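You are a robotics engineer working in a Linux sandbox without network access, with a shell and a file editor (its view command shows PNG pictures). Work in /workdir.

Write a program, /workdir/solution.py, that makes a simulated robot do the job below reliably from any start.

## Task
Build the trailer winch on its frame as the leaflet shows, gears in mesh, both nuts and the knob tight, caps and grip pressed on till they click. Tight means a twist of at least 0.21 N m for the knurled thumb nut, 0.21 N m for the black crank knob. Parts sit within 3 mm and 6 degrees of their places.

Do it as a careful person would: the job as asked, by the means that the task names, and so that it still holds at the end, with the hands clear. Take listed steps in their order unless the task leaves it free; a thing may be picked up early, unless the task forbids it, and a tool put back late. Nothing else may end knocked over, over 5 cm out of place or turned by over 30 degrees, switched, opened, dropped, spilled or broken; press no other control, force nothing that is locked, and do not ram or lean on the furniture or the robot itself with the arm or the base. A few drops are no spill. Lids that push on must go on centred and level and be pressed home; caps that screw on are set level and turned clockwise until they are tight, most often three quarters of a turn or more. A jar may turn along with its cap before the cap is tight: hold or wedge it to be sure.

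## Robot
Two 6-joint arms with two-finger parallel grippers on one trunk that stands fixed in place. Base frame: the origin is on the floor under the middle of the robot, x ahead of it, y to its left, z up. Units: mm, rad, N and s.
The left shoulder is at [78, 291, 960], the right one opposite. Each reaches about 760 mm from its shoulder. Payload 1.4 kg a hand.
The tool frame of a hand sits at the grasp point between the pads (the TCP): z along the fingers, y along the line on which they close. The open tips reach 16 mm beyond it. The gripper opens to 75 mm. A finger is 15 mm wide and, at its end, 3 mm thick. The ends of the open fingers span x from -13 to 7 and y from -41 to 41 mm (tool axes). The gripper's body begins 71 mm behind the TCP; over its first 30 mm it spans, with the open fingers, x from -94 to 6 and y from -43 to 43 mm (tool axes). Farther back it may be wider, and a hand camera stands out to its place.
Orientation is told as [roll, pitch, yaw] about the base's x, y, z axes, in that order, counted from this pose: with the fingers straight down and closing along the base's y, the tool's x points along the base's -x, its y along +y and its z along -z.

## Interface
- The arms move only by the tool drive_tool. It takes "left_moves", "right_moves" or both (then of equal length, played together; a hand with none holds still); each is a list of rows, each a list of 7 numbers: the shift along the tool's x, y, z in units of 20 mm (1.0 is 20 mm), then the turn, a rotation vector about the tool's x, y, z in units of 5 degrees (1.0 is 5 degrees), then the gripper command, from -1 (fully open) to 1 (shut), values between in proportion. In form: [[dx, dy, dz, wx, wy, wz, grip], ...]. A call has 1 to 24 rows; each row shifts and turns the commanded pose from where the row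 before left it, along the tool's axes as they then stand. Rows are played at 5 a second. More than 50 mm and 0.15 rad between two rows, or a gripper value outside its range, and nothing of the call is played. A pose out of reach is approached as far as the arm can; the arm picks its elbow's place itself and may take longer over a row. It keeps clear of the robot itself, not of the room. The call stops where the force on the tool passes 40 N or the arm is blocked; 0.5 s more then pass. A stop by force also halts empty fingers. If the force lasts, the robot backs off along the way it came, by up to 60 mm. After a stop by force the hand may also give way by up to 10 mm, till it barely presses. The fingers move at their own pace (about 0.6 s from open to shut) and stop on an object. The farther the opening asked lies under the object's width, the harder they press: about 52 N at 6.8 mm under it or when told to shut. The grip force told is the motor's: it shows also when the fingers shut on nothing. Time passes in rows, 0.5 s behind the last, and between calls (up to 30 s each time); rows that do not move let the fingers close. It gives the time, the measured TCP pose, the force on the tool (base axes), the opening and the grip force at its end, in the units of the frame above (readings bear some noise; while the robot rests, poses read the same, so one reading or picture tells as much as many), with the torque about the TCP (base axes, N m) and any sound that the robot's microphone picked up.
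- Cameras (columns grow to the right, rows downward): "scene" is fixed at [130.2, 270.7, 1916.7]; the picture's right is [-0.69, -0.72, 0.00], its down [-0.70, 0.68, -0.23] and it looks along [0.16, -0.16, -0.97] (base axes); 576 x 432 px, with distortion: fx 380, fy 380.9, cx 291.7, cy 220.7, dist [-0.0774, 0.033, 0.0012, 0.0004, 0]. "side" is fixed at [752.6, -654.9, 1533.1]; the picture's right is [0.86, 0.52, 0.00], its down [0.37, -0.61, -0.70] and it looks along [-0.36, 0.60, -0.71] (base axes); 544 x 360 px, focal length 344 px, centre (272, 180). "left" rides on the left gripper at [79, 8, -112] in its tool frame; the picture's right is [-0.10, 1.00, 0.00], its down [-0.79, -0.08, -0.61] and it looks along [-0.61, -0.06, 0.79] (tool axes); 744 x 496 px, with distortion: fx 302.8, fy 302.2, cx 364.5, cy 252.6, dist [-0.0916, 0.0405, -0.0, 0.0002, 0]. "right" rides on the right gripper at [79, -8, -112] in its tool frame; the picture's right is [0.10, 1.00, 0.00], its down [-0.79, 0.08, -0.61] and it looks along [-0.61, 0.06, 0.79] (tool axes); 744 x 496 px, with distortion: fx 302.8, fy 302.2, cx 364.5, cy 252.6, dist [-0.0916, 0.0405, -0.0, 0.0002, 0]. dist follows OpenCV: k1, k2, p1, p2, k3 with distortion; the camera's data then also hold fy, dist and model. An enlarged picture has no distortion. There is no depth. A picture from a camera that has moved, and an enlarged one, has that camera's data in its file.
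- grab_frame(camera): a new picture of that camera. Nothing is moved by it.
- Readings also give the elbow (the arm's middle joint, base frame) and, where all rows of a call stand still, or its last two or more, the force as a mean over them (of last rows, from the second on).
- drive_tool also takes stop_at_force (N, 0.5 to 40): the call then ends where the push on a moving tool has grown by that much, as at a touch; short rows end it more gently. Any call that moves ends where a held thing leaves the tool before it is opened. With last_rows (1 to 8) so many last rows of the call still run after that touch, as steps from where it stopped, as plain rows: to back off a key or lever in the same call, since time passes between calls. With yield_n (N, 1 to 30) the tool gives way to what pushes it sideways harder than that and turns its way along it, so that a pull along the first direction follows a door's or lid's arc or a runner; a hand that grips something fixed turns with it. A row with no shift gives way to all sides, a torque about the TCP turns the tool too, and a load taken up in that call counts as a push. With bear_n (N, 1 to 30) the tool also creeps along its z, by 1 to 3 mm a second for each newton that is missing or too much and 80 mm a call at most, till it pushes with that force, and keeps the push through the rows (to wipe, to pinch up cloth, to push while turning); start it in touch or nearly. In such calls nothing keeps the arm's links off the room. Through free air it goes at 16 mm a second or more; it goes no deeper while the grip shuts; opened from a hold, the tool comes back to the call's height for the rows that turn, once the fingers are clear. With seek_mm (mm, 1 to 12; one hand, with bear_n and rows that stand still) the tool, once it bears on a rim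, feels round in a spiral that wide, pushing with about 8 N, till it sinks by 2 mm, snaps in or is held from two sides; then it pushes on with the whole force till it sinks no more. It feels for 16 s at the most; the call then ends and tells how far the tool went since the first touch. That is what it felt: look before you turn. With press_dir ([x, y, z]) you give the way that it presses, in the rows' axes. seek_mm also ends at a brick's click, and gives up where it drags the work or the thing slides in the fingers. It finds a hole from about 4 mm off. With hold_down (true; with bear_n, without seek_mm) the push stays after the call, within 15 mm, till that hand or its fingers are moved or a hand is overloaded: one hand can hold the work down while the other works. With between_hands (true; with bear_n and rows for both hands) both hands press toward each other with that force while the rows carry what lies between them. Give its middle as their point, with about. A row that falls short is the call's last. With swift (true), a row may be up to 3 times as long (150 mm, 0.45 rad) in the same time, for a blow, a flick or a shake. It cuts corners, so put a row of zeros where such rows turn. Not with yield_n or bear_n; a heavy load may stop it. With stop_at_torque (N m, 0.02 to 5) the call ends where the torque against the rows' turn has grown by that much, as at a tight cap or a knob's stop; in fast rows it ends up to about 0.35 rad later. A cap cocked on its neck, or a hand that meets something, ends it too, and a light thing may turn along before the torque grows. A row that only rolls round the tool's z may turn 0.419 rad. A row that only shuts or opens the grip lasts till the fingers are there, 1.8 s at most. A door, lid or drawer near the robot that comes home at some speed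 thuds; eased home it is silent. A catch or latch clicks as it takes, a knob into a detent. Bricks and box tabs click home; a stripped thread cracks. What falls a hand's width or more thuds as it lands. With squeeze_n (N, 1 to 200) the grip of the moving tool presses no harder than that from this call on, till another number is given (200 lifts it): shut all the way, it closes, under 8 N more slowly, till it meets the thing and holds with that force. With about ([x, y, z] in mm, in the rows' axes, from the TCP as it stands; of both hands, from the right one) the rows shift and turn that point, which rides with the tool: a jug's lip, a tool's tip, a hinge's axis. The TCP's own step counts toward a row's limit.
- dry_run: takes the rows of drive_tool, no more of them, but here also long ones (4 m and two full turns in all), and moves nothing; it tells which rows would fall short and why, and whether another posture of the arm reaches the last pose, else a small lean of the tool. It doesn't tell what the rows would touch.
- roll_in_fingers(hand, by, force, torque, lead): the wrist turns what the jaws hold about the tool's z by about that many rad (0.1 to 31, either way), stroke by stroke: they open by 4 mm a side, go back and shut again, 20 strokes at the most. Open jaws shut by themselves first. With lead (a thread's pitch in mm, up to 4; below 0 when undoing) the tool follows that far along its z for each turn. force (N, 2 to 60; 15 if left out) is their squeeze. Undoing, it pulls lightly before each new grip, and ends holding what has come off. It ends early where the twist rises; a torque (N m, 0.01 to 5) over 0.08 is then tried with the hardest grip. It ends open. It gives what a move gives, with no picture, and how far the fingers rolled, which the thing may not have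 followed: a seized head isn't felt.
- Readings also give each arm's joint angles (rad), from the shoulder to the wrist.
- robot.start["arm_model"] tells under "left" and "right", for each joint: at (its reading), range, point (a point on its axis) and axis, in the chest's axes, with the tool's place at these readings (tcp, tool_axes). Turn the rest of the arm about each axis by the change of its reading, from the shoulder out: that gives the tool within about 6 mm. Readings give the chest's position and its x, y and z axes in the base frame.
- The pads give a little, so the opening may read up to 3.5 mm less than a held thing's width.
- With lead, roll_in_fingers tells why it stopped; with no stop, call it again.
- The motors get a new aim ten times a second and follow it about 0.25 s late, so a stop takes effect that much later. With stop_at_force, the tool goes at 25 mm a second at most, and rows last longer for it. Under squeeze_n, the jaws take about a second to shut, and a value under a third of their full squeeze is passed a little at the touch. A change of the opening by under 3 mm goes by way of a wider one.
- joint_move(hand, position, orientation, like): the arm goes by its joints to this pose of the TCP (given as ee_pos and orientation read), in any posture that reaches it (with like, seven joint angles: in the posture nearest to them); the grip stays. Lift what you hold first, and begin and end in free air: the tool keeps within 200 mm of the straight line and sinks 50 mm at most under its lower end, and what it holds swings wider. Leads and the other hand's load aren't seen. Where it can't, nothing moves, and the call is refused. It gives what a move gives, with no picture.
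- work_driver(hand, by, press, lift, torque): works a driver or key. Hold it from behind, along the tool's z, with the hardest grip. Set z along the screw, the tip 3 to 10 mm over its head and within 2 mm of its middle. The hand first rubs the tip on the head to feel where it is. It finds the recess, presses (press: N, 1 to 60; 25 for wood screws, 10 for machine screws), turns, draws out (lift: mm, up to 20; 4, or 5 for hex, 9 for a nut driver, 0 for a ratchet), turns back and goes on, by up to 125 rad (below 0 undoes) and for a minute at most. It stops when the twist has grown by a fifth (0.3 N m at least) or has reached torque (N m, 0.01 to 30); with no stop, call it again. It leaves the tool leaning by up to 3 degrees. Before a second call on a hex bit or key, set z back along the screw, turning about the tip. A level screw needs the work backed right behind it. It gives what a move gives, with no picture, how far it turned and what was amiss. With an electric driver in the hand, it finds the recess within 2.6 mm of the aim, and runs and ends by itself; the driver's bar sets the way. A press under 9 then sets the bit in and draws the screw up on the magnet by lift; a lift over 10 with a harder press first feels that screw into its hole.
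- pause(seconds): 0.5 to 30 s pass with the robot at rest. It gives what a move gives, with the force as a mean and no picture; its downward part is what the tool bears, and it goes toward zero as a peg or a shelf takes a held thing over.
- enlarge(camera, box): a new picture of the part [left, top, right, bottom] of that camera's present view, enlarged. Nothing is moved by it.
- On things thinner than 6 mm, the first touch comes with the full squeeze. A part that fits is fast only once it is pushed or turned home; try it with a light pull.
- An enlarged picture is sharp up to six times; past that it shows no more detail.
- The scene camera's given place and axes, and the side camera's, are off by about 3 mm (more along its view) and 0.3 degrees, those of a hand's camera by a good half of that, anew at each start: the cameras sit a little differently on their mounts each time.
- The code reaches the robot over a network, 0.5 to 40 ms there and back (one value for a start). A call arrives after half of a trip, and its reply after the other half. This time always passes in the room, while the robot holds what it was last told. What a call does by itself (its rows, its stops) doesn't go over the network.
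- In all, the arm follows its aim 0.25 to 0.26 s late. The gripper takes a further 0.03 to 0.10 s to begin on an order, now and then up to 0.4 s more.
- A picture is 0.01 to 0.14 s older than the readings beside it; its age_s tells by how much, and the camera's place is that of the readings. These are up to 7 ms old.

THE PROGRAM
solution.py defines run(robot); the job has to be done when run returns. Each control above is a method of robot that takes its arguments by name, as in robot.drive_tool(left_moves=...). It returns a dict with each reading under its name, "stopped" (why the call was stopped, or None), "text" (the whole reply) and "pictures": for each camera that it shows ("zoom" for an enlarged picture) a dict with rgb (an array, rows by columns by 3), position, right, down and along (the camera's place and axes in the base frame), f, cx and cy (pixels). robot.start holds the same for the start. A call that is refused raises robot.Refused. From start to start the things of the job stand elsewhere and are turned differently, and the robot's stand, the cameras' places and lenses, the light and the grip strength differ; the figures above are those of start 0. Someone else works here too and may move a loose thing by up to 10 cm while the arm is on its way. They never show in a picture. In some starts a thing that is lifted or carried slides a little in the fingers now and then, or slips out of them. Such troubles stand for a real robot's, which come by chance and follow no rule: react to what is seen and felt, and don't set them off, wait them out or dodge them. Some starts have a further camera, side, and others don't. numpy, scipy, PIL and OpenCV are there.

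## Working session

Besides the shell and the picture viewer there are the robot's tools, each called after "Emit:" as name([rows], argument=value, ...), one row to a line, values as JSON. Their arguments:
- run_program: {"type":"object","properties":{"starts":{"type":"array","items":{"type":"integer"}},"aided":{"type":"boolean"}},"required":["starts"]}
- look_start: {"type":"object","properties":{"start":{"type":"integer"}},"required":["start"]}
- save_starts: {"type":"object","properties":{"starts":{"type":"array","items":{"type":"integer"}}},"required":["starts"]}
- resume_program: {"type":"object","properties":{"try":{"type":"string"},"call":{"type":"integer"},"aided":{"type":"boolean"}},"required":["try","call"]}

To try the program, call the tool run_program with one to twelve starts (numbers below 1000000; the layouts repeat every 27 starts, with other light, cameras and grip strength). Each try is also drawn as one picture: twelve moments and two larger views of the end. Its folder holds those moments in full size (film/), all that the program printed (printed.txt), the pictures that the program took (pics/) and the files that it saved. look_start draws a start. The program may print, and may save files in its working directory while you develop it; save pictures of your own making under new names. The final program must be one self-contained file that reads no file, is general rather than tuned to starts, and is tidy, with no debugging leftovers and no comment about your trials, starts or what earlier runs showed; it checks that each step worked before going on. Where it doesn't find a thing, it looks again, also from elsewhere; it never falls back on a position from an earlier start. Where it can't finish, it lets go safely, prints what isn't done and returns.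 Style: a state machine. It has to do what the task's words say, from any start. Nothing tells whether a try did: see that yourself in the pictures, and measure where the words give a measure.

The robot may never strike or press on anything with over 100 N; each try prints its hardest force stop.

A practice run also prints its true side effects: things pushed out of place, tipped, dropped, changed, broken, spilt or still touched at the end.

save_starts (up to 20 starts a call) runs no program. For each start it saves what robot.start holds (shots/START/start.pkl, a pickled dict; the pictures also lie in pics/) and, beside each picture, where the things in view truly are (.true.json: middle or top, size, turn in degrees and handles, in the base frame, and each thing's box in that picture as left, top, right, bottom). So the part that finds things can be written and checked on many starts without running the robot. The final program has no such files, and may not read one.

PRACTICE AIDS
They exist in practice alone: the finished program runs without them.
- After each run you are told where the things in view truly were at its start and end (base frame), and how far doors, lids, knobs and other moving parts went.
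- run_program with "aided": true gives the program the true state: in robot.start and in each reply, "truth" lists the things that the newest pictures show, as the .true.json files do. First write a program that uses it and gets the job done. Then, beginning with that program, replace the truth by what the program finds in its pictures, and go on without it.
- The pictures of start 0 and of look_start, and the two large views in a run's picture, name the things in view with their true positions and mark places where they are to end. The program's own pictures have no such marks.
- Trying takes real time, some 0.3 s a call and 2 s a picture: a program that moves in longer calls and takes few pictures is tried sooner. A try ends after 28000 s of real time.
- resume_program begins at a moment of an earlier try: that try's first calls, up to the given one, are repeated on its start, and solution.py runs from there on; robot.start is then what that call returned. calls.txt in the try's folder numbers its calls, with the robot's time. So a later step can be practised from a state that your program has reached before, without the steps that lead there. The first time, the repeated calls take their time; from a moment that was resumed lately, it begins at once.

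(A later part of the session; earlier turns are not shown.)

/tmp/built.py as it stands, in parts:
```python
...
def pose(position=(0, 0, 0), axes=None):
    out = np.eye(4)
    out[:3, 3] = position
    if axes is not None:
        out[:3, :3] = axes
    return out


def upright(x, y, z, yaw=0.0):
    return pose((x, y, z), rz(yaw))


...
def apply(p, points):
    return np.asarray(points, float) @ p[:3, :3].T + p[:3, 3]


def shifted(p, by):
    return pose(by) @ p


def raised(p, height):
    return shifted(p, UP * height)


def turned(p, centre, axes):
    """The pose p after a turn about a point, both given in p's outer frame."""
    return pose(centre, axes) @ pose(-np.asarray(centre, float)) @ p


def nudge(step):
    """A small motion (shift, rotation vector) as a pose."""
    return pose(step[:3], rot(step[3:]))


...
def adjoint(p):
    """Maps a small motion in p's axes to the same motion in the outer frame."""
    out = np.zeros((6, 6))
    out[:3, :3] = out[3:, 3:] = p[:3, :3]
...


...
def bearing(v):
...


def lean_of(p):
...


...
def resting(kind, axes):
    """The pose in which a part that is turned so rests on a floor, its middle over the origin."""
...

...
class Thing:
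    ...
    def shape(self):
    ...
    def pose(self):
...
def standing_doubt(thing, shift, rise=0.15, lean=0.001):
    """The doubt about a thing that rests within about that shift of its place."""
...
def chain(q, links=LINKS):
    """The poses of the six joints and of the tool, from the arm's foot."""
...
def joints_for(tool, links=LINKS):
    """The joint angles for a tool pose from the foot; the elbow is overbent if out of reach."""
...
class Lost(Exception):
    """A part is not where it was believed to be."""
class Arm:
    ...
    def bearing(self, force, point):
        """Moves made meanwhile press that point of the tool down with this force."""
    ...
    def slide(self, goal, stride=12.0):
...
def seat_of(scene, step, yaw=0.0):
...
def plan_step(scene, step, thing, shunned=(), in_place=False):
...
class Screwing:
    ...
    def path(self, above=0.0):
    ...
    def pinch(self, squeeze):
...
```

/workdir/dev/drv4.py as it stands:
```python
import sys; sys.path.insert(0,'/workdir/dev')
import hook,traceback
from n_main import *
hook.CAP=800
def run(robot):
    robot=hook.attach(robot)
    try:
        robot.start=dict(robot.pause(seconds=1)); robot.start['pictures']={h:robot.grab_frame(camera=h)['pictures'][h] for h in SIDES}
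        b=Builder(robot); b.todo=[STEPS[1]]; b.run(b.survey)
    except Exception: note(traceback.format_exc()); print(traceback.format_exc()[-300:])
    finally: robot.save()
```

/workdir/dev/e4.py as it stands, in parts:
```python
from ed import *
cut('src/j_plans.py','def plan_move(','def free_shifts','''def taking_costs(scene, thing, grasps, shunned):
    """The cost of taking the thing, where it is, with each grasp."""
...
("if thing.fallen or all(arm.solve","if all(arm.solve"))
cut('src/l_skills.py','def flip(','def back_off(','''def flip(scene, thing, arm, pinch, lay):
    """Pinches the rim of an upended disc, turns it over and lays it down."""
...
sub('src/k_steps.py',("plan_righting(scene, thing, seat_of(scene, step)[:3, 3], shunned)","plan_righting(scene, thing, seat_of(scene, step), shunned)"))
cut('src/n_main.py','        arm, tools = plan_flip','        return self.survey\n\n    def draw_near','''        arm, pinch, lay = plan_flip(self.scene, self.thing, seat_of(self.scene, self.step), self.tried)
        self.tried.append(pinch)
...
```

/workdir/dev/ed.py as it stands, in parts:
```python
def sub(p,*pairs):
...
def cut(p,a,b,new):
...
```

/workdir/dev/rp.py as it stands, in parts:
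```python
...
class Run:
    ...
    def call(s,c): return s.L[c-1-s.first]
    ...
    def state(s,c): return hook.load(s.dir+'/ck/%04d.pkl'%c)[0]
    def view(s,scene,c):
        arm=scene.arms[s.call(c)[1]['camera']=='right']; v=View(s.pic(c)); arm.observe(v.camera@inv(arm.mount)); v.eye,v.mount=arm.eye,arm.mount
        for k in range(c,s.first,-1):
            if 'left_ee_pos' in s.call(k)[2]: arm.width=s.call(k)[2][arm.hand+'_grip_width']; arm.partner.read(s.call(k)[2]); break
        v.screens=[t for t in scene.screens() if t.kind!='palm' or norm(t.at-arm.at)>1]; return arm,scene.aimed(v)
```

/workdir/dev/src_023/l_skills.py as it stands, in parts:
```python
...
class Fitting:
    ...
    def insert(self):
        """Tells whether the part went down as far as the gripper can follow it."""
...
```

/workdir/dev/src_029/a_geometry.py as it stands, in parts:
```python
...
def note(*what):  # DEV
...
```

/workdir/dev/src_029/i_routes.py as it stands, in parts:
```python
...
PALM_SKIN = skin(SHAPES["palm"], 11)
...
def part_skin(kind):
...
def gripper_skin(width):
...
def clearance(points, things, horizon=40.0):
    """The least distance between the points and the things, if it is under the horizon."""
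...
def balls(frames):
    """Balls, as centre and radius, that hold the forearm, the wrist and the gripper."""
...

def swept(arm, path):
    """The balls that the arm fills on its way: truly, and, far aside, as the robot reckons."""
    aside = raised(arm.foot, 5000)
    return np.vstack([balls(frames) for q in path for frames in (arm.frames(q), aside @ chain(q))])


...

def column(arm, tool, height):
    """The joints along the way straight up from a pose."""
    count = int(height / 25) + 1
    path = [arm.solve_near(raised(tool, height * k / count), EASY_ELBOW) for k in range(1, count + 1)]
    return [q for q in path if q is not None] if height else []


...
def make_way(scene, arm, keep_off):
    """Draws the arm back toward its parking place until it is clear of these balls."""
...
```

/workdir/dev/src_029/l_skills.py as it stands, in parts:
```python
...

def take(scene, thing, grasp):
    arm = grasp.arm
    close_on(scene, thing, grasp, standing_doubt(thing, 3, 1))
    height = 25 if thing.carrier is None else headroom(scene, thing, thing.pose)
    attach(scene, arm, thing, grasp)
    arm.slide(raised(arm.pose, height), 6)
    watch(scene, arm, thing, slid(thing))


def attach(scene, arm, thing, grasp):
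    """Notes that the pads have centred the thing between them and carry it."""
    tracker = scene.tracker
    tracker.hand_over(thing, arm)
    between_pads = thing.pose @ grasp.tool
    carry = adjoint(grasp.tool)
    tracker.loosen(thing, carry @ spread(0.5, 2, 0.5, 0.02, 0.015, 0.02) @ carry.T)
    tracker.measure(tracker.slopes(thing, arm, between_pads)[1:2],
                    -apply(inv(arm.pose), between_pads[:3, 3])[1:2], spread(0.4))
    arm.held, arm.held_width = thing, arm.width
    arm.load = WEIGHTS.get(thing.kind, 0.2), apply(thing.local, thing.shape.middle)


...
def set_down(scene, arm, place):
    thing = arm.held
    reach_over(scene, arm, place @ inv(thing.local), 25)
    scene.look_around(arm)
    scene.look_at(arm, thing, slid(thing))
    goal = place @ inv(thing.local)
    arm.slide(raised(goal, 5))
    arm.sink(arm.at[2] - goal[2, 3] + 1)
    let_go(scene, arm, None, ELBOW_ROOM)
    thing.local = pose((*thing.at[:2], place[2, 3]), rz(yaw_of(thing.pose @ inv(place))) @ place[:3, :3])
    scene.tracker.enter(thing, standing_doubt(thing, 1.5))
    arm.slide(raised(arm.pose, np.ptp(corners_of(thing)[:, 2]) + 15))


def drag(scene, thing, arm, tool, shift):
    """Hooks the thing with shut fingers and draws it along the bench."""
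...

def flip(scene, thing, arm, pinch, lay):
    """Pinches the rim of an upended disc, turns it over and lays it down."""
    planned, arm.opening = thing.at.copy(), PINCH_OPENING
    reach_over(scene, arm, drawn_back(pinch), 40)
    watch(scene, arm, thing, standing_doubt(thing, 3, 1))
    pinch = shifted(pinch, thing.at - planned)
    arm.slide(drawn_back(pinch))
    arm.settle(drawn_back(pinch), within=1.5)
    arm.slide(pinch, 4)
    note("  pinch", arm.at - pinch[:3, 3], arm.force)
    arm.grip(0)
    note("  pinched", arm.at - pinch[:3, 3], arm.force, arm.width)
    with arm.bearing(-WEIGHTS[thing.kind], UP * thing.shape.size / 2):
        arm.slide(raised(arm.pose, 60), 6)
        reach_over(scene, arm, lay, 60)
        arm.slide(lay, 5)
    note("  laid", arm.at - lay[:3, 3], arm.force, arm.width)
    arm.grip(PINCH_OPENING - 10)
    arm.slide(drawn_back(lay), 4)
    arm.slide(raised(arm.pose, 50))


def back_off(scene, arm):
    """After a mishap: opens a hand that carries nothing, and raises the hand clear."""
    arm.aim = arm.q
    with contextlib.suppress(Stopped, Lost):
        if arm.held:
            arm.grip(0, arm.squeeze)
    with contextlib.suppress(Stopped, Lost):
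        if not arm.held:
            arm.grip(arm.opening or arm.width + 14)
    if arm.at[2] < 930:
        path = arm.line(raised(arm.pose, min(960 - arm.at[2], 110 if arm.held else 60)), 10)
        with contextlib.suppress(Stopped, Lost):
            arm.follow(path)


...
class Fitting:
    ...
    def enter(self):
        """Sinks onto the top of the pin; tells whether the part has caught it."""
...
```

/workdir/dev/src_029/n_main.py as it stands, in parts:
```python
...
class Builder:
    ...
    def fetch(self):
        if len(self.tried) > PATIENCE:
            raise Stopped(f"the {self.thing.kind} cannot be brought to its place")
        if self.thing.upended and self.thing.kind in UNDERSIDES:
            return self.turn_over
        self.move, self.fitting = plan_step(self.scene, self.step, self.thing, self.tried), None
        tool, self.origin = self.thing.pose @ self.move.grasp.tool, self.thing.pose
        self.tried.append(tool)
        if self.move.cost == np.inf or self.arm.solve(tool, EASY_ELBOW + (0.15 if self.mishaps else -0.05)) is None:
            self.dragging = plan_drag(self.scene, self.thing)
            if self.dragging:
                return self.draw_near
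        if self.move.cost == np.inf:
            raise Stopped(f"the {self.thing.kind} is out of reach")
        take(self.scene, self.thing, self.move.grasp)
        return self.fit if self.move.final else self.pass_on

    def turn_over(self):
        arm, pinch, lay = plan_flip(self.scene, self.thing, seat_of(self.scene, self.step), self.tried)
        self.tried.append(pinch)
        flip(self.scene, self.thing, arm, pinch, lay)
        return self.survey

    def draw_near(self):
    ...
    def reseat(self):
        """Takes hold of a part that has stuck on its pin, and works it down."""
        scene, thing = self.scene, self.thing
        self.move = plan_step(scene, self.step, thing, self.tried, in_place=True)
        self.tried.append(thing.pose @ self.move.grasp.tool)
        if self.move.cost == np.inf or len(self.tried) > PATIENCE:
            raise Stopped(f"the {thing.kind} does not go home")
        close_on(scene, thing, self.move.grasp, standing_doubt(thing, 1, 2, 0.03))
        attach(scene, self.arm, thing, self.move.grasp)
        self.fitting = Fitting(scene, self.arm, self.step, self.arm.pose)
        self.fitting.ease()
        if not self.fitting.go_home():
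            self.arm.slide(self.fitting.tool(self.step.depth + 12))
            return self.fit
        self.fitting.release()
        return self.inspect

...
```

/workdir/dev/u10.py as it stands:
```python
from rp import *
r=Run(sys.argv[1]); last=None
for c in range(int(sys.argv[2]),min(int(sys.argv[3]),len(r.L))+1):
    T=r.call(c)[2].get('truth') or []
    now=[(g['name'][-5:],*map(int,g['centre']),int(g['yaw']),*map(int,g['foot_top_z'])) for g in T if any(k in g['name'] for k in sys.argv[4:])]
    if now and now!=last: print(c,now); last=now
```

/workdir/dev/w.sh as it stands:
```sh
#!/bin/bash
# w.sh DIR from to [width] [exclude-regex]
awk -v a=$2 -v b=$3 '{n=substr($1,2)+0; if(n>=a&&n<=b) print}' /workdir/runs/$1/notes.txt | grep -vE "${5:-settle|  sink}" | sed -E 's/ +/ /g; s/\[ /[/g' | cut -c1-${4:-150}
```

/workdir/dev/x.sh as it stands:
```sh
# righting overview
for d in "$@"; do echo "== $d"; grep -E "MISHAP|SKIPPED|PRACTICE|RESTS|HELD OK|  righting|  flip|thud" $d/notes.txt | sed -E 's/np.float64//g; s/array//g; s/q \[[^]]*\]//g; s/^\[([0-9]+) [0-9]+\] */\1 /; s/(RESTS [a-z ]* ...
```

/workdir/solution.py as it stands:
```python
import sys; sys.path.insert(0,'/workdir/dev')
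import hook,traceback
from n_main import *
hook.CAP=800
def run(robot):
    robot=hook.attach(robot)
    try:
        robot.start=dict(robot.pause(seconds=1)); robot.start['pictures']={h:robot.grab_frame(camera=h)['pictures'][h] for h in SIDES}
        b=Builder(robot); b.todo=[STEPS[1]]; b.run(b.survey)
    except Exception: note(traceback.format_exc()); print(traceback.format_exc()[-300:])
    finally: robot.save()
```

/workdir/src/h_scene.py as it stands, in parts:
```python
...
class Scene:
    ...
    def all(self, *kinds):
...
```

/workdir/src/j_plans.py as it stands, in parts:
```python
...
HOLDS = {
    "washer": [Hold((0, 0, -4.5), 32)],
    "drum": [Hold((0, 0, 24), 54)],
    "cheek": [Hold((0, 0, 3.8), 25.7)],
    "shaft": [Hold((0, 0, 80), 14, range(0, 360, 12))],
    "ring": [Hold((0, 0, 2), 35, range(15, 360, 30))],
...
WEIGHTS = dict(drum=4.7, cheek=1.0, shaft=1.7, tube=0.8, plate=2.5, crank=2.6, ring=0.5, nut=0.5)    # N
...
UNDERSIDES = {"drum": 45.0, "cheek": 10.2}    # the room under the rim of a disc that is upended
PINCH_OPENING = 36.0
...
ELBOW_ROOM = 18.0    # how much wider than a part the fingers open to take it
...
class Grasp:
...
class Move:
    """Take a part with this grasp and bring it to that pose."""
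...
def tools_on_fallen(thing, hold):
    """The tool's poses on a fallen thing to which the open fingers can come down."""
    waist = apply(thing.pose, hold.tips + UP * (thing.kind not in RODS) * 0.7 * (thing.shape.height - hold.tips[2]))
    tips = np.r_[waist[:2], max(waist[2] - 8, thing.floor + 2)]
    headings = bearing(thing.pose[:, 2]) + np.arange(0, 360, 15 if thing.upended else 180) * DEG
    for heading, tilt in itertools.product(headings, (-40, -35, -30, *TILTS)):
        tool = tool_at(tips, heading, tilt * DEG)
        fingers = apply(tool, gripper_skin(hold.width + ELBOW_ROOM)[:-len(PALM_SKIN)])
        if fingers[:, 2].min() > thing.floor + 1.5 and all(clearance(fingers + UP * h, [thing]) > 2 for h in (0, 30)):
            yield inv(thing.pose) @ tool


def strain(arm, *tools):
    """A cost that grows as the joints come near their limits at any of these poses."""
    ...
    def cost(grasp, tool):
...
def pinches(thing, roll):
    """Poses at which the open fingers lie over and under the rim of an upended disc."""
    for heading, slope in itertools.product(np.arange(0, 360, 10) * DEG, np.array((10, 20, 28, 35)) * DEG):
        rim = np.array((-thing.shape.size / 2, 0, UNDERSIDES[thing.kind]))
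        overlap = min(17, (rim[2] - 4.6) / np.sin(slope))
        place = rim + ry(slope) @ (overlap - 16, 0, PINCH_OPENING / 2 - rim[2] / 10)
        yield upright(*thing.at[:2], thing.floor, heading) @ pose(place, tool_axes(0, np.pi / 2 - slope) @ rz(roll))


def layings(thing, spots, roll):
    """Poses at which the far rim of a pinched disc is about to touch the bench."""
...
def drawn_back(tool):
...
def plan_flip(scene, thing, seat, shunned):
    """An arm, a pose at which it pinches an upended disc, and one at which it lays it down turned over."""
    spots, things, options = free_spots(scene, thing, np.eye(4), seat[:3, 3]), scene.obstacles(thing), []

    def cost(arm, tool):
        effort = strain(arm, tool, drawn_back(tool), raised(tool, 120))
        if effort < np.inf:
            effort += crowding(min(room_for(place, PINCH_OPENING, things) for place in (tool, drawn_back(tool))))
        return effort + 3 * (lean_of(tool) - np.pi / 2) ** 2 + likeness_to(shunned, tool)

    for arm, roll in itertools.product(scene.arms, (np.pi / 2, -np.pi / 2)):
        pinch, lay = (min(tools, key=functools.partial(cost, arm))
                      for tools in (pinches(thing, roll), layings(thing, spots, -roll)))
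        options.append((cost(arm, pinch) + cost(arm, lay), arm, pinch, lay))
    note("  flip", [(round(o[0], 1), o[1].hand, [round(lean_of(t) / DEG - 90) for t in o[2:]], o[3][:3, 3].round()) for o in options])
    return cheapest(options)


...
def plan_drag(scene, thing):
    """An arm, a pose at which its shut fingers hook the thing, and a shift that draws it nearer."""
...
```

```bash
cd /workdir; bash dev/w.sh 032_start22 47 59 190 'route|find |fit' | cut -c1-190; bash dev/w.sh 032_start22 92 98 150 'route|find |fit'; cd dev; python3 u10.py 032_start22 50 60 "strap drum"; python3 - <<'E'
from rp import *
r=Run('032_start22')
for c in(53,54,55,56,57):
    n,k,p=r.call(c); print(c,n,len(k.get('right_moves',[])),p['right_ee_pos'],p['right_joint angles'],p['right_contact_force'],p['right_grip_width'])
E
cd ..; ls runs/032_start22/film runs/032_start22/ov | paste -sd' '
```

```text
[47 250] TRUTH drum err [-0.22 0.98 0.39] yaw 1.8 [599.0, 159.0, 765.0] [740.0, 791.0] lean 180.0
[47 250] CHECKPOINT fetch drum
[47 250] CHECKPOINT turn_over drum
[47 250] flip [(np.float64(2.4), 'left', [35, 28], array([459., 411., 790.])), (np.float64(2.1), 'left', [20, 28], array([463., 379., 790.])), (np.float64(inf), 'right', [20, 18], array([298
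[50 260] TRUTH drum err [-0.72 4.28 0.4 ] yaw -4.3 [599.0, 159.0, 765.0] [740.0, 791.0] lean 180.0
[51 262] settle [3.8 -2.3 -3.3 4.4 -3.3 0.9] miss 2.6 dz 1.6 [0. 0. 0. 0. 0. 0.]
[52 265] settle [0.7 -2.2 -1.1 3.4 2. -0.2] miss 1.3 dz 1.0 [0. -1. -0. 1. 1. -0.]
[53 267] pinch [-0.65 1.43 2.46] [-2.4 -2.1 1.3]
[54 268] pinched [5.36 6.99 20.56] [-0.2 -1. 0.2] 5.7
[55 272] REPLY stopped in row 13 (right hand): the arm was blocked; the commanded pose is now the measured one
[55 272] MISHAP Stopped('stopped in row 13 (right hand): the arm was blocked; the commanded pose is now the measured one') 
[55 272] CHECKPOINT recover drum
[59 278] CHECKPOINT survey drum
[92 332] TRUTH drum err [2.24 6.33 0.07] yaw -3.7 [547.0, 176.0, 776.0] [701.0, 851.0] lean 119.5
[92 332] settle [0.9 54.7 -109.2 77.9 -8.5 1.6] miss 2.5 dz 0.1 [0. 0. 0. 0. 0. 0.]
[93 336] settle [0.4 8. -12.5 15.1 0.2 -2.8] miss 1.6 dz -0.8 [0. 3. -5. 6. 0. -1.]
[94 339] settle [0. 2.7 -2.1 6.9 -1.2 -0.7] miss 1.7 dz -0.8 [0. 4. -6. 8. -0. -1.]
[95 342] settle [-2.1 -0.5 7.5 -3.6 3. -1.3] miss 1.2 dz -1.5 [-1. 4. -2. 7. 1. -2.]
[96 342] sink 3.5 left 0.5
[96 342] take err [0.57 -0.25 -0.58]
[97 344] width 69.0 of 54 [0.28 -0.16 -1.03]
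[97 344] MISHAP Lost('the fingers missed the drum') 
[97 344] CHECKPOINT recover drum
50 [(' drum', 599, 159, 765, -78, 740, 791)]
53 [(' drum', 601, 167, 766, -71, 740, 791)]
54 [(' drum', 602, 168, 774, -67, 721, 828)]
55 [(' drum', 580, 150, 777, -65, 716, 838)]
56 [(' drum', 580, 150, 777, -65, 716, 837)]
57 [(' drum', 580, 150, 776, -65, 715, 837)]
58 [(' drum', 581, 170, 776, -63, 700, 852)]
59 [(' drum', 549, 176, 776, -133, 702, 850)]
53 drive_tool 10 [582.0, 126.1, 797.6] [0.653, 1.143, 0.0, 1.344, -0.396, 1.194, -1.77] [-2.4, -2.1, 1.3] 35.9
54 drive_tool 2 [588.1, 131.6, 815.9] [0.653, 1.138, 0.0, 1.337, -0.445, 1.185, -1.777] [-0.2, -1.0, 0.2] 5.7
55 drive_tool 13 [572.4, 119.0, 825.6] [0.651, 1.025, 0.0, 1.37, -0.216, 1.183, -1.768] [0.6, 0.6, -2.3] 5.7
56 drive_tool 0 [572.3, 119.0, 825.5] [0.651, 1.025, 0.0, 1.37, -0.216, 1.183, -1.768] [0.2, 0.3, -3.3] 5.7
57 drive_tool 0 [572.5, 119.0, 825.1] [0.651, 1.026, 0.0, 1.37, -0.216, 1.183, -1.768] [0.3, 0.3, -3.4] 5.7
runs/032_start22/film: 00_168s.png 01_216s.png 02_259s.png 03_296s.png 04_349s.png 05_396s.png 06_431s.png 07_496s.png 08_556s.png 09_632s.png 10_712s.png 11_804s.png  runs/032_start22/ov: 0026_frame.jpg 0029_frame.jpg 0032_frame.jpg 0036_frame.jpg 0039_frame.jpg 0042_frame.jpg 0047_drum.jpg 0050_drum.jpg 0086_drum.jpg 0089_drum.jpg 0092_drum.jpg 0124_drum.jpg 0127_drum.jpg 0130_drum.jpg 0160_drum.jpg 0164_drum.jpg 0167_drum.jpg 0198_drum.jpg 0201_drum.jpg 0204_drum.jpg 0234_drum.jpg 0237_drum.jpg 0240_drum.jpg 0273_drum.jpg 0276_drum.jpg 0279_drum.jpg 0312_drum.jpg 0315_drum.jpg 0318_drum.jpg 0350_drum.jpg 0353_drum.jpg 0356_drum.jpg 0357_drum.jpg 0363_drum.jpg
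```

```bash
cd /workdir/dev; python3 - <<'E'
from rp import *
r=Run('032_start22'); b=r.state(47); a=b.scene.arms[1]; C=a.command
for c in range(48,56):
    n,k,p=r.call(c)
    for i,row in enumerate(k.get('right_moves',[])):
        C=C@nudge(row[:6]*np.repeat([20,5*DEG],3))
        if c==55 and i%3==0: print('   ',C[:3,3],joints_for(inv(a.foot)@C))
    if 'right_ee_pos' in p: print(c,n,C[:3,3],joints_for(inv(a.foot)@C),p['right_ee_pos'],p['right_torque'],p['left_ee_pos'],p['time_s'])
print(r.call(55)[2]['text'][:900])
E
```

```text
48 drive_tool [559.47  93.   841.78] [ 0.62  0.91  1.6  -0.39  0.41 -1.8 ] [562.5, 90.4, 852.9] [0.01, 0.05, -0.01] [582.9, 197.5, 840.1] 258.7
49 pause [559.47  93.   841.78] [ 0.62  0.91  1.6  -0.39  0.41 -1.8 ] [562.4, 90.4, 852.7] [-0.01, 0.05, 0.0] [582.9, 197.4, 840.1] 259.7
51 drive_tool [567.85 101.08 808.96] [ 0.63  1.03  1.53 -0.47  0.39 -1.78] [566.8, 100.1, 812.8] [-0.01, 0.05, 0.04] [583.0, 197.3, 840.1] 261.9
52 drive_tool [567.31  98.16 811.08] [ 0.63  1.02  1.54 -0.46  0.4  -1.78] [567.0, 98.9, 812.2] [0.02, 0.02, 0.02] [583.1, 197.2, 840.2] 264.7
53 drive_tool [581.05 125.82 788.1 ] [ 0.66  1.16  1.33 -0.38  0.36 -1.77] [582.0, 126.1, 797.6] [0.02, -0.04, 0.03] [583.2, 197.0, 840.2] 267.2
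54 drive_tool [582.13 125.79 797.13] [ 0.65  1.14  1.34 -0.4   0.38 -1.77] [588.1, 131.6, 815.9] [0.09, -0.05, 0.03] [583.3, 197.0, 840.2] 268.3
    [588.66 131.74 828.72] [ 0.65  1.11  1.35 -0.46  0.38 -1.78]
    [601.48 143.43 898.01] [ 0.65  1.05  1.33 -0.54  0.39 -1.8 ]
    [600.69 142.8  916.34] [ 0.65  1.01  1.33 -0.5   0.39 -1.8 ]
    [599.88 142.15 934.68] [ 0.65  0.97  1.34 -0.46  0.39 -1.8 ]
    [602.15 143.8  957.2 ] [ 0.65  0.94  1.31 -0.43  0.39 -1.8 ]
55 drive_tool [602.15 143.8  957.2 ] [ 0.65  0.94  1.31 -0.43  0.39 -1.8 ] [572.4, 119.0, 825.6] [-0.1, 0.01, 0.03] [583.4, 197.4, 840.6] 272.0
time_s: 272.0
left_ee_pos: [583.4, 197.4, 840.6]
left_orientation: [0.215, -1.016, -1.527]
left_contact_force: [-0.3, 0.4, -0.1]
left_torque: [0.04, -0.01, -0.01]
left_grip_width: 75.1
left_grip_force: 0.0
left_joint angles: [-0.021, 0.867, 0.0, 1.349, 0.504, 0.6, -1.206]
left_elbow: [279.8, 304.5, 1134.1]
right_ee_pos: [572.4, 119.0, 825.6]
right_orientation: [-1.014, -0.051, 2.651]
right_contact_force: [0.6, 0.6, -2.3]
right_torque: [-0.1, 0.01, 0.03]
right_grip_width: 5.7
right_grip_force: 55.4
right_joint angles: [0.651, 1.025, 0.0, 1.37, -0.216, 1.183, -1.768]
right_elbow: [254.9, -151.0, 1097.0]
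right joints allow a turn about the tool's z of: [3.84, -0.175]
chest position: [0.1, -0.0, 960.0]
chest axes: [[1.0, 0.0, -0.0001], [0.0, 1.0, 0.0], [0.0001, 0.0, 1.0]]
stops so far: 1
stopped in row 13 (right hand): the arm was blocked; the commanded pose is now the measured one
```

```bash
cd /workdir; cat > /tmp/e.py <<'E'
import sys; sys.path.insert(0,'/workdir/dev')
from ed import *
cut('src/i_routes.py','def swept(','def column(','''def part_balls(thing, place):
    points = apply(place, part_skin(thing.kind)[::5])
    return np.c_[points, np.zeros(len(points))]


def swept(arm, path):
    """The balls that the arm and its load fill on their way: truly, and, far aside, as the robot reckons."""
    out, aside = [], raised(arm.foot, 5000)
    for q in path:
        frames = arm.frames(q)
        out += [balls(frames), balls(aside @ chain(q))]
        if arm.held:
            out.append(part_balls(arm.held, frames[-1] @ arm.held.local))
    return np.vstack(out)


def partner_balls(arm):
    return swept(arm.partner, [arm.partner.q])


''')
sub('src/j_plans.py',('''        fingers = apply(tool, gripper_skin(hold.width + ELBOW_ROOM)[:-len(PALM_SKIN)])
        if fingers[:, 2].min() > thing.floor + 1.5 and all(clearance(fingers + UP * h, [thing]) > 2 for h in (0, 30)):
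''','''        fingers = np.vstack([apply(raised(tool, height), gripper_skin(hold.width + spare)[:-len(PALM_SKIN)])
                             for height, spare in ((30, ELBOW_ROOM), (0, ELBOW_ROOM), (0, 7))])
        if fingers[:, 2].min() > thing.floor + 1.5 and clearance(fingers, [thing]) > 2:
'''),("to which the open fingers can come down.","at which the fingers can come down and close."),
('''    """An arm, a pose at which it pinches an upended disc, and one at which it lays it down turned over."""''',
 '''    """A pose at which to pinch an upended disc, and the move that lays it down turned over."""'''),
('''        options.append((cost(arm, pinch) + cost(arm, lay), arm, pinch, lay))
    note("  flip", [(round(o[0], 1), o[1].hand, [round(lean_of(t) / DEG - 90) for t in o[2:]], o[3][:3, 3].round()) for o in options])
''','''        in_hand, total = pose(UP * thing.shape.size / 2, rx(np.pi / 2 * np.sign(pinch[2, 1]))), cost(arm, pinch) + cost(arm, lay)
        options.append((total, pinch, Move(Grasp(arm, None, inv(in_hand)), lay @ in_hand, total, False)))
    note("  flip", [(round(o[0], 1), o[2].grasp.arm.hand, o[2].target[:3, 3].round(), lean_of(o[2].target) // DEG) for o in options])
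'''),("        in_hand, total = pose(UP * thing.shape.size / 2, rx(np.pi / 2 * np.sign(pinch[2, 1]))), cost(arm, pinch) + cost(arm, lay)\n",
"        in_hand = pose(UP * thing.shape.size / 2, rx(np.pi / 2 * np.sign(pinch[2, 1])))\n        total = cost(arm, pinch) + cost(arm, lay)\n"))
sub('src/l_skills.py',('''def take(scene, thing, grasp):
    arm = grasp.arm
''','''def keep_off(scene, arm, thing):
    """Has the arm leave room for the thing to be lifted."""
    make_way(scene, arm, np.vstack([part_balls(thing, raised(thing.pose, height)) for height in (0, 40, 80)]))


def take(scene, thing, grasp):
    arm = grasp.arm
    keep_off(scene, arm.partner, thing)
'''),("keep_off(scene, arm","stand_clear(scene, arm"),("    attach(scene, arm, thing, grasp)\n","    attach(scene, arm, thing, grasp.tool)\n"),("def attach(scene, arm, thing, grasp):","def attach(scene, arm, thing, tool):"),
("between_pads = thing.pose @ grasp.tool\n    carry = adjoint(grasp.tool)","between_pads, carry = thing.pose @ tool, adjoint(tool)"),
('''    scene.tracker.enter(thing, standing_doubt(thing, 1.5))
''','''    scene.tracker.enter(thing, standing_doubt(thing, 1.5))
    one_finger_under = abs(arm.pose[2, 1]) > 0.6
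    if one_finger_under:
        arm.slide(drawn_back(arm.pose), 4)
'''),
('''def flip(scene, thing, arm, pinch, lay):
    """Pinches the rim of an upended disc, turns it over and lays it down."""
    planned, arm.opening = thing.at.copy(), PINCH_OPENING
''','''def take_by_rim(scene, thing, grasp, pinch):
    """Pinches the rim of an upended disc, and lifts it."""
    arm, planned = grasp.arm, thing.at.copy()
    arm.opening = PINCH_OPENING
    stand_clear(scene, arm.partner, thing)
'''))
cut('src/l_skills.py','    with arm.bearing(-WEIGHTS','def back_off','''    if arm.width > 10:
        raise Lost(f"the fingers missed the {thing.kind}")
    thing.local = arm.pose @ inv(grasp.tool)
    attach(scene, arm, thing, grasp.tool)
    arm.slide(raised(arm.pose, 50), 6)


''')
sub('src/n_main.py',('''        arm, pinch, lay = plan_flip(self.scene, self.thing, seat_of(self.scene, self.step), self.tried)
        self.tried.append(pinch)
        flip(self.scene, self.thing, arm, pinch, lay)
        return self.survey
''','''        pinch, self.move = plan_flip(self.scene, self.thing, seat_of(self.scene, self.step), self.tried)
        self.tried.append(pinch)
        take_by_rim(self.scene, self.thing, self.move.grasp, pinch)
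        return self.pass_on
'''),("        if self.thing.upended and","        self.origin, self.fitting = self.thing.pose, None\n        if self.thing.upended and"),
('''        self.move, self.fitting = plan_step(self.scene, self.step, self.thing, self.tried), None
        tool, self.origin = self.thing.pose @ self.move.grasp.tool, self.thing.pose
''','''        self.move = plan_step(self.scene, self.step, self.thing, self.tried)
        tool = self.thing.pose @ self.move.grasp.tool
'''),("attach(scene, self.arm, thing, self.move.grasp)","attach(scene, self.arm, thing, self.move.grasp.tool)"))
sub('dev/drv4.py',("hook.CAP=800","hook.CAP=520"))
E
python3 /tmp/e.py; cat dev/v2.py | head -30; cd dev; python3 - <<'E'
from rp import *
import j_plans,time
j_plans.note=print
r=Run('032_start22')
for c in(86,):
    b=r.state(c); t0=time.time(); m=plan_step(b.scene,b.step,b.thing,[]); print(m.cost,time.time()-t0); plan_drag(b.scene,b.thing)
for k,F in FALLS.items():
    print(k,[len(list(tools_on_fallen(Thing(k,upright(400,0,740)@resting(k,a)),HOLDS[k][-1]))) for a in F],end='; ')
t=b.thing; print([(round(bearing(-(t.pose@g)[:,0])/DEG),round(np.arcsin(-(t.pose@g)[2,0])/DEG)) for g in tools_on_fallen(t,HOLDS['drum'][0])])
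E
```

```text
# offline: righting plans for fallen parts in stored scenes
from rp import *
import j_plans,time,h_scene,e_survey
from q1 import omap,surveys
from drv3 import tipping
import drv3
j_plans.note=drv3.note=lambda *a:print(*a)
r=Run('028_start22'); b=r.state(94); sc=b.scene; m=omap(r,surveys(r)[1]); sc.overhead=lambda:m
e_survey.note=lambda *a:print(*a) if a[1]=='drum' else 0
t=time.time(); sc.survey('drum'); print(time.time()-t,sc.one('drum').pose[:3,2:].T)
plan_flip(sc,sc.one('drum'),sc.one('frame').pose,[])
#cv2.imwrite('/workdir/view/v22m.png',crop(m,(520,130,760),330,1))
sc=r.state(38).scene
for kind in FALLS:
    if kind in RODS: continue
    th=sc.one(kind); old=th.local
    for axes in FALLS[kind]:
        th.local=upright(*old[:2,3],BENCH_Z,0.7)@resting(kind,axes); t=time.time(); print('--',kind,round(lean_of(th.pose)/DEG),end=' ')
        try:
            if th.upended and kind in UNDERSIDES: plan_flip(sc,th,sc.one('frame').pose,[])
            else: plan_righting(sc,th,sc.one('frame').pose,[])
        except Exception as e: print(repr(e))
        print('    %.1f s'%(time.time()-t))
    th.local=old
  righting left 0 cost inf ['tilt 40 q None', 'tilt 80 q [-0.01  0.77  1.91  0.49 -1.36  1.7 ]'] lean 0 [546.78 201.04 788.6 ] [418.96 143.61 765.49]
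inf 0.062191009521484375
  drag inf None
tube [30]; grip [30]; shaft [28]; cheek [0]; drum [13, 0]; crank [26, 26]; pawl [30]; ring [32, 360]; yellow cap [30, 360]; bush [30, 360]; nut [30, 360]; blue cap [30, 360]; knob [32, 360]; [(-86, -40), (-86, -35), (-86, -30), (-86, -20), (-86, -10), (-86, 0), (94, 35), (94, 40), (94, 45), (94, 49), (94, 52), (94, 57), (94, 62)]
```

```bash
cd /workdir; cat > /tmp/e.py <<'E'
import sys; sys.path.insert(0,'/workdir/dev')
from ed import *
sub('src/j_plans.py',("lie over and under the rim of an upended disc.\"\"\"\n","lie on both sides of a fallen disc's rim.\"\"\"\n    head = thing.pose @ pose(UP * thing.shape.height, ON_HEAD)\n"),
("yield upright(*thing.at[:2], thing.floor, heading) @ pose(place","yield head @ upright(0, 0, 0, heading) @ pose(place"),
("to pinch an upended disc, and the move that lays it down turned over","to pinch a fallen disc, and the move that lays it down the right way up"),
("    def cost(arm, tool):\n        effort = strain(arm, tool, drawn_back(tool), raised(tool, 120))","    def cost(arm, axis, tool):\n        effort = strain(arm, tool, drawn_back(tool), raised(tool, 100))"),
("3 * (lean_of(tool) - np.pi / 2) ** 2 + like","3 * (tool[:3, 2] @ axis) ** 2 + like"),
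('''        pinch, lay = (min(tools, key=functools.partial(cost, arm))
                      for tools in (pinches(thing, roll), layings(thing, spots, -roll)))
        in_hand = pose(UP * thing.shape.size / 2, rx(np.pi / 2 * np.sign(pinch[2, 1])))
        total = cost(arm, pinch) + cost(arm, lay)
''','''        taking, laying = (functools.partial(cost, arm, axis) for axis in (thing.pose[:3, 2], UP))
        pinch, lay = min(pinches(thing, roll), key=taking), min(layings(thing, spots, -roll), key=laying)
        in_hand, total = pose(UP * thing.shape.size / 2, rx(roll)), taking(pinch) + laying(lay)
'''))
sub('src/l_skills.py',("Pinches the rim of an upended disc","Pinches the rim of a fallen disc"))
sub('src/n_main.py',('''        if self.thing.upended and self.thing.kind in UNDERSIDES:
''','''        fallen_disc = self.thing.fallen and self.thing.kind in UNDERSIDES
        if fallen_disc and self.thing.upended:
'''),('''        tool = self.thing.pose @ self.move.grasp.tool
''','''        if fallen_disc and self.move.cost == np.inf:
            return self.turn_over
        tool = self.thing.pose @ self.move.grasp.tool
'''))
E
python3 /tmp/e.py; cd dev; python3 - <<'E'
from rp import *
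import j_plans,time
r=Run('032_start22')
b=r.state(47); p,m=plan_flip(b.scene,b.thing,b.scene.one('frame').pose,[]); print(m.cost,lean_of(m.target)/DEG,lean_of(p@inv(m.grasp.tool))/DEG,(p@inv(m.grasp.tool))[:3,3],b.thing.at)
b=r.state(86); t=b.thing; P=t.pose
for dx in((0,0,0),(30,100,0)):
  for yaw in range(0,360,45):
    t.local=P; t.local=shifted(turned(P,t.middle,rz(yaw*DEG)),dx); m=plan_step(b.scene,b.step,t,[])
    try: f=plan_flip(b.scene,t,b.scene.one('frame').pose,[])[1].cost
    except Stopped: f=np.inf
    print(yaw,'%.1f %.1f'%(m.cost,f),end=' | ')
E
cp drv4.py ../solution.py
```

```text
1.6180436546327714 28.000000000000007 152.00626145241657 [599.98 161.21 774.28] [598.78 159.98 790.89]
0 inf 0.9 | 45 inf 1.3 | 90 inf 1.3 | 135 inf 1.0 | 180 1.3 0.9 | 225 1.6 1.0 | 270 2.6 0.9 | 315 1.7 0.9 | 0 inf 0.9 | 45 inf 1.2 | 90 inf 1.6 | 135 inf 1.0 | 180 3.1 0.9 | 225 1.6 0.9 | 270 1.6 1.0 | 315 2.0 0.9 | 
```

Emit:
resume_program(try="028_start22", call=94, aided=true)

```text
start 22: the program ran to its end; ended at 450 s after 139 calls; force stops 0; side effects: none; picture: runs/033_start22/film.png
truly, at the start (base frame, mm): nylon thrust washer middle [302.0, 389.0, 760.0], turned -102.0 degrees; nylon thrust washer middle [291.0, 334.0, 760.0], turned -102.0 degrees; geared strap drum middle [540.0, 306.0, 765.0], turned -98.0 degrees; drum cheek middle [420.0, 621.0, 746.0], turned 116.0 degrees; pinion shaft middle [434.0, -99.0, 809.0], turned -68.0 degrees; ratchet ring middle [301.0, 246.0, 745.0], turned 96.0 degrees; red pawl middle [422.0, -386.0, 745.0], turned 132.0 degrees; spacer tube middle [418.0, -166.0, 775.0], turned 128.0 degrees; spacer tube middle [285.0, -91.0, 775.0], turned -73.0 degrees; upper side plate middle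 [410.0, 414.0, 756.0], turned -95.0 degrees; bronze bush middle [268.0, 483.0, 746.0], turned -14.0 degrees; winch crank middle [274.0, 54.0, 765.0], turned 87.0 degrees; knurled thumb nut middle [287.0, -213.0, 747.0], turned 12.0 degrees; knurled thumb nut middle [402.0, -262.0, 747.0], turned -48.0 degrees; black crank knob middle [597.0, -201.0, 748.0], turned 55.0 degrees; yellow pawl cap middle [317.0, -47.0, 746.0], turned 158.0 degrees
truly, at the end (base frame, mm): nylon thrust washer middle [302.0, 389.0, 760.0], turned -102.0 degrees; nylon thrust washer middle [420.0, 140.0, 765.0], turned 168.0 degrees; geared strap drum middle [420.0, 140.0, 792.0], turned -150.0 degrees; drum cheek middle [420.0, 621.0, 746.0], turned 116.0 degrees; pinion shaft middle [434.0, -99.0, 809.0], turned -68.0 degrees; ratchet ring middle [301.0, 246.0, 745.0], turned 96.0 degrees; red pawl middle [422.0, -386.0, 745.0], turned 132.0 degrees; spacer tube middle [418.0, -166.0, 775.0], turned 128.0 degrees; spacer tube middle [285.0, -91.0, 775.0], turned -73.0 degrees; upper side plate middle [410.0, 414.0, 756.0], turned -95.0 degrees; bronze bush middle [268.0, 483.0, 746.0], turned -14.0 degrees; winch crank middle [274.0, 54.0, 765.0], turned 87.0 degrees; knurled thumb nut middle [287.0, -213.0, 747.0], turned 12.0 degrees; knurled thumb nut middle [402.0, -262.0, 747.0], turned -48.0 degrees; black crank knob middle [597.0, -201.0, 748.0], turned 55.0 degrees; yellow pawl cap middle [317.0, -47.0, 746.0], turned 158.0 degrees
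The winch is built.
```

```bash
cd /workdir; W=170 bash dev/x.sh runs/033_start22; grep -E "pinch|laid" runs/033_start22/notes.txt | head; cd dev; python3 u10.py 033_start22 50 75 "strap drum"
```

```text
== runs/033_start22
46 RESTS drum [(255, 180, 112), (254, 180, -123), (0, 120, 57) first (255, 180, 112)
47 flip [((2.5), 'left', ([540., -39., 768.]), (28.0)), ((2.2), 'left', ([499., 400., 768.]), (28.0)), ((inf), 'right', ([ 342., -140.,  760.]), (18.0)), ((1.6), 'right',
91 RESTS drum [(346, 0, 73), (346, 0, 0), (0, 180, 6) first (346, 0, 73)
[55 283]   pinch [-0.46  2.2   3.19] [-2.1 -1.7  0.9]
[56 284]   pinched [ 5.86  8.2  19.  ] [-0.3 -0.5  2. ] 6.0
50 [(' drum', 599, 159, 765, -78, 740, 791)]
55 [(' drum', 600, 160, 765, -77, 740, 791)]
56 [(' drum', 600, 164, 774, -73, 720, 829)]
57 [(' drum', 598, 162, 811, -73, 755, 866)]
59 [(' drum', 555, 17, 936, -157, 867, 1005)]
60 [(' drum', 550, -36, 813, -180, 757, 870)]
64 [(' drum', 546, -33, 797, -177, 740, 854)]
65 [(' drum', 543, -33, 790, -177, 732, 848)]
66 [(' drum', 543, -33, 789, -177, 731, 847)]
67 [(' drum', 541, -37, 784, -175, 731, 837)]
68 [(' drum', 543, -32, 765, -174, 740, 791)]
```

```bash
cd /workdir; for d in runs/02[3-8]_*; do n=$(grep -c "CHECKPOINT tick_off" $d/notes.txt); echo -n "${d#runs/}:$n "; done; cp dev/drv.py solution.py; rm -rf dev/src_034; cp -r src dev/src_034; cd dev; timeout 500 python3 fake.py 3 2>&1 | tail -3
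```

```text
023_start0:18 023_start1:17 023_start14:18 023_start18:15 023_start19:5 023_start25:18 023_start3:17 023_start4:6 023_start6:5 023_start9:16 024_start0:3 024_start14:2 024_start18:0 024_start2:4 024_start9:0 025_start14:1 025_start18:2 025_start4:1 025_start9:1 026_start10:18 026_start11:12 026_start12:17 026_start13:18 026_start14:18 026_start15:18 026_start16:18 026_start18:18 027_start100:0 027_start101:0 027_start102:0 027_start103:0 027_start104:0 027_start105:0 027_start106:0 027_start107:0 027_start108:0 027_start109:0 027_start110:0 027_start111:0 028_start17:18 028_start19:15 028_start20:17 028_start21:18 028_start22:1 028_start23:17 028_start24:18 028_start26:7 028_start5:18 028_start7:18 028_start8:18 The winch is built.
3 left [] sim 680.6999999999988 pics 181 cpu 110.51636576652527
```

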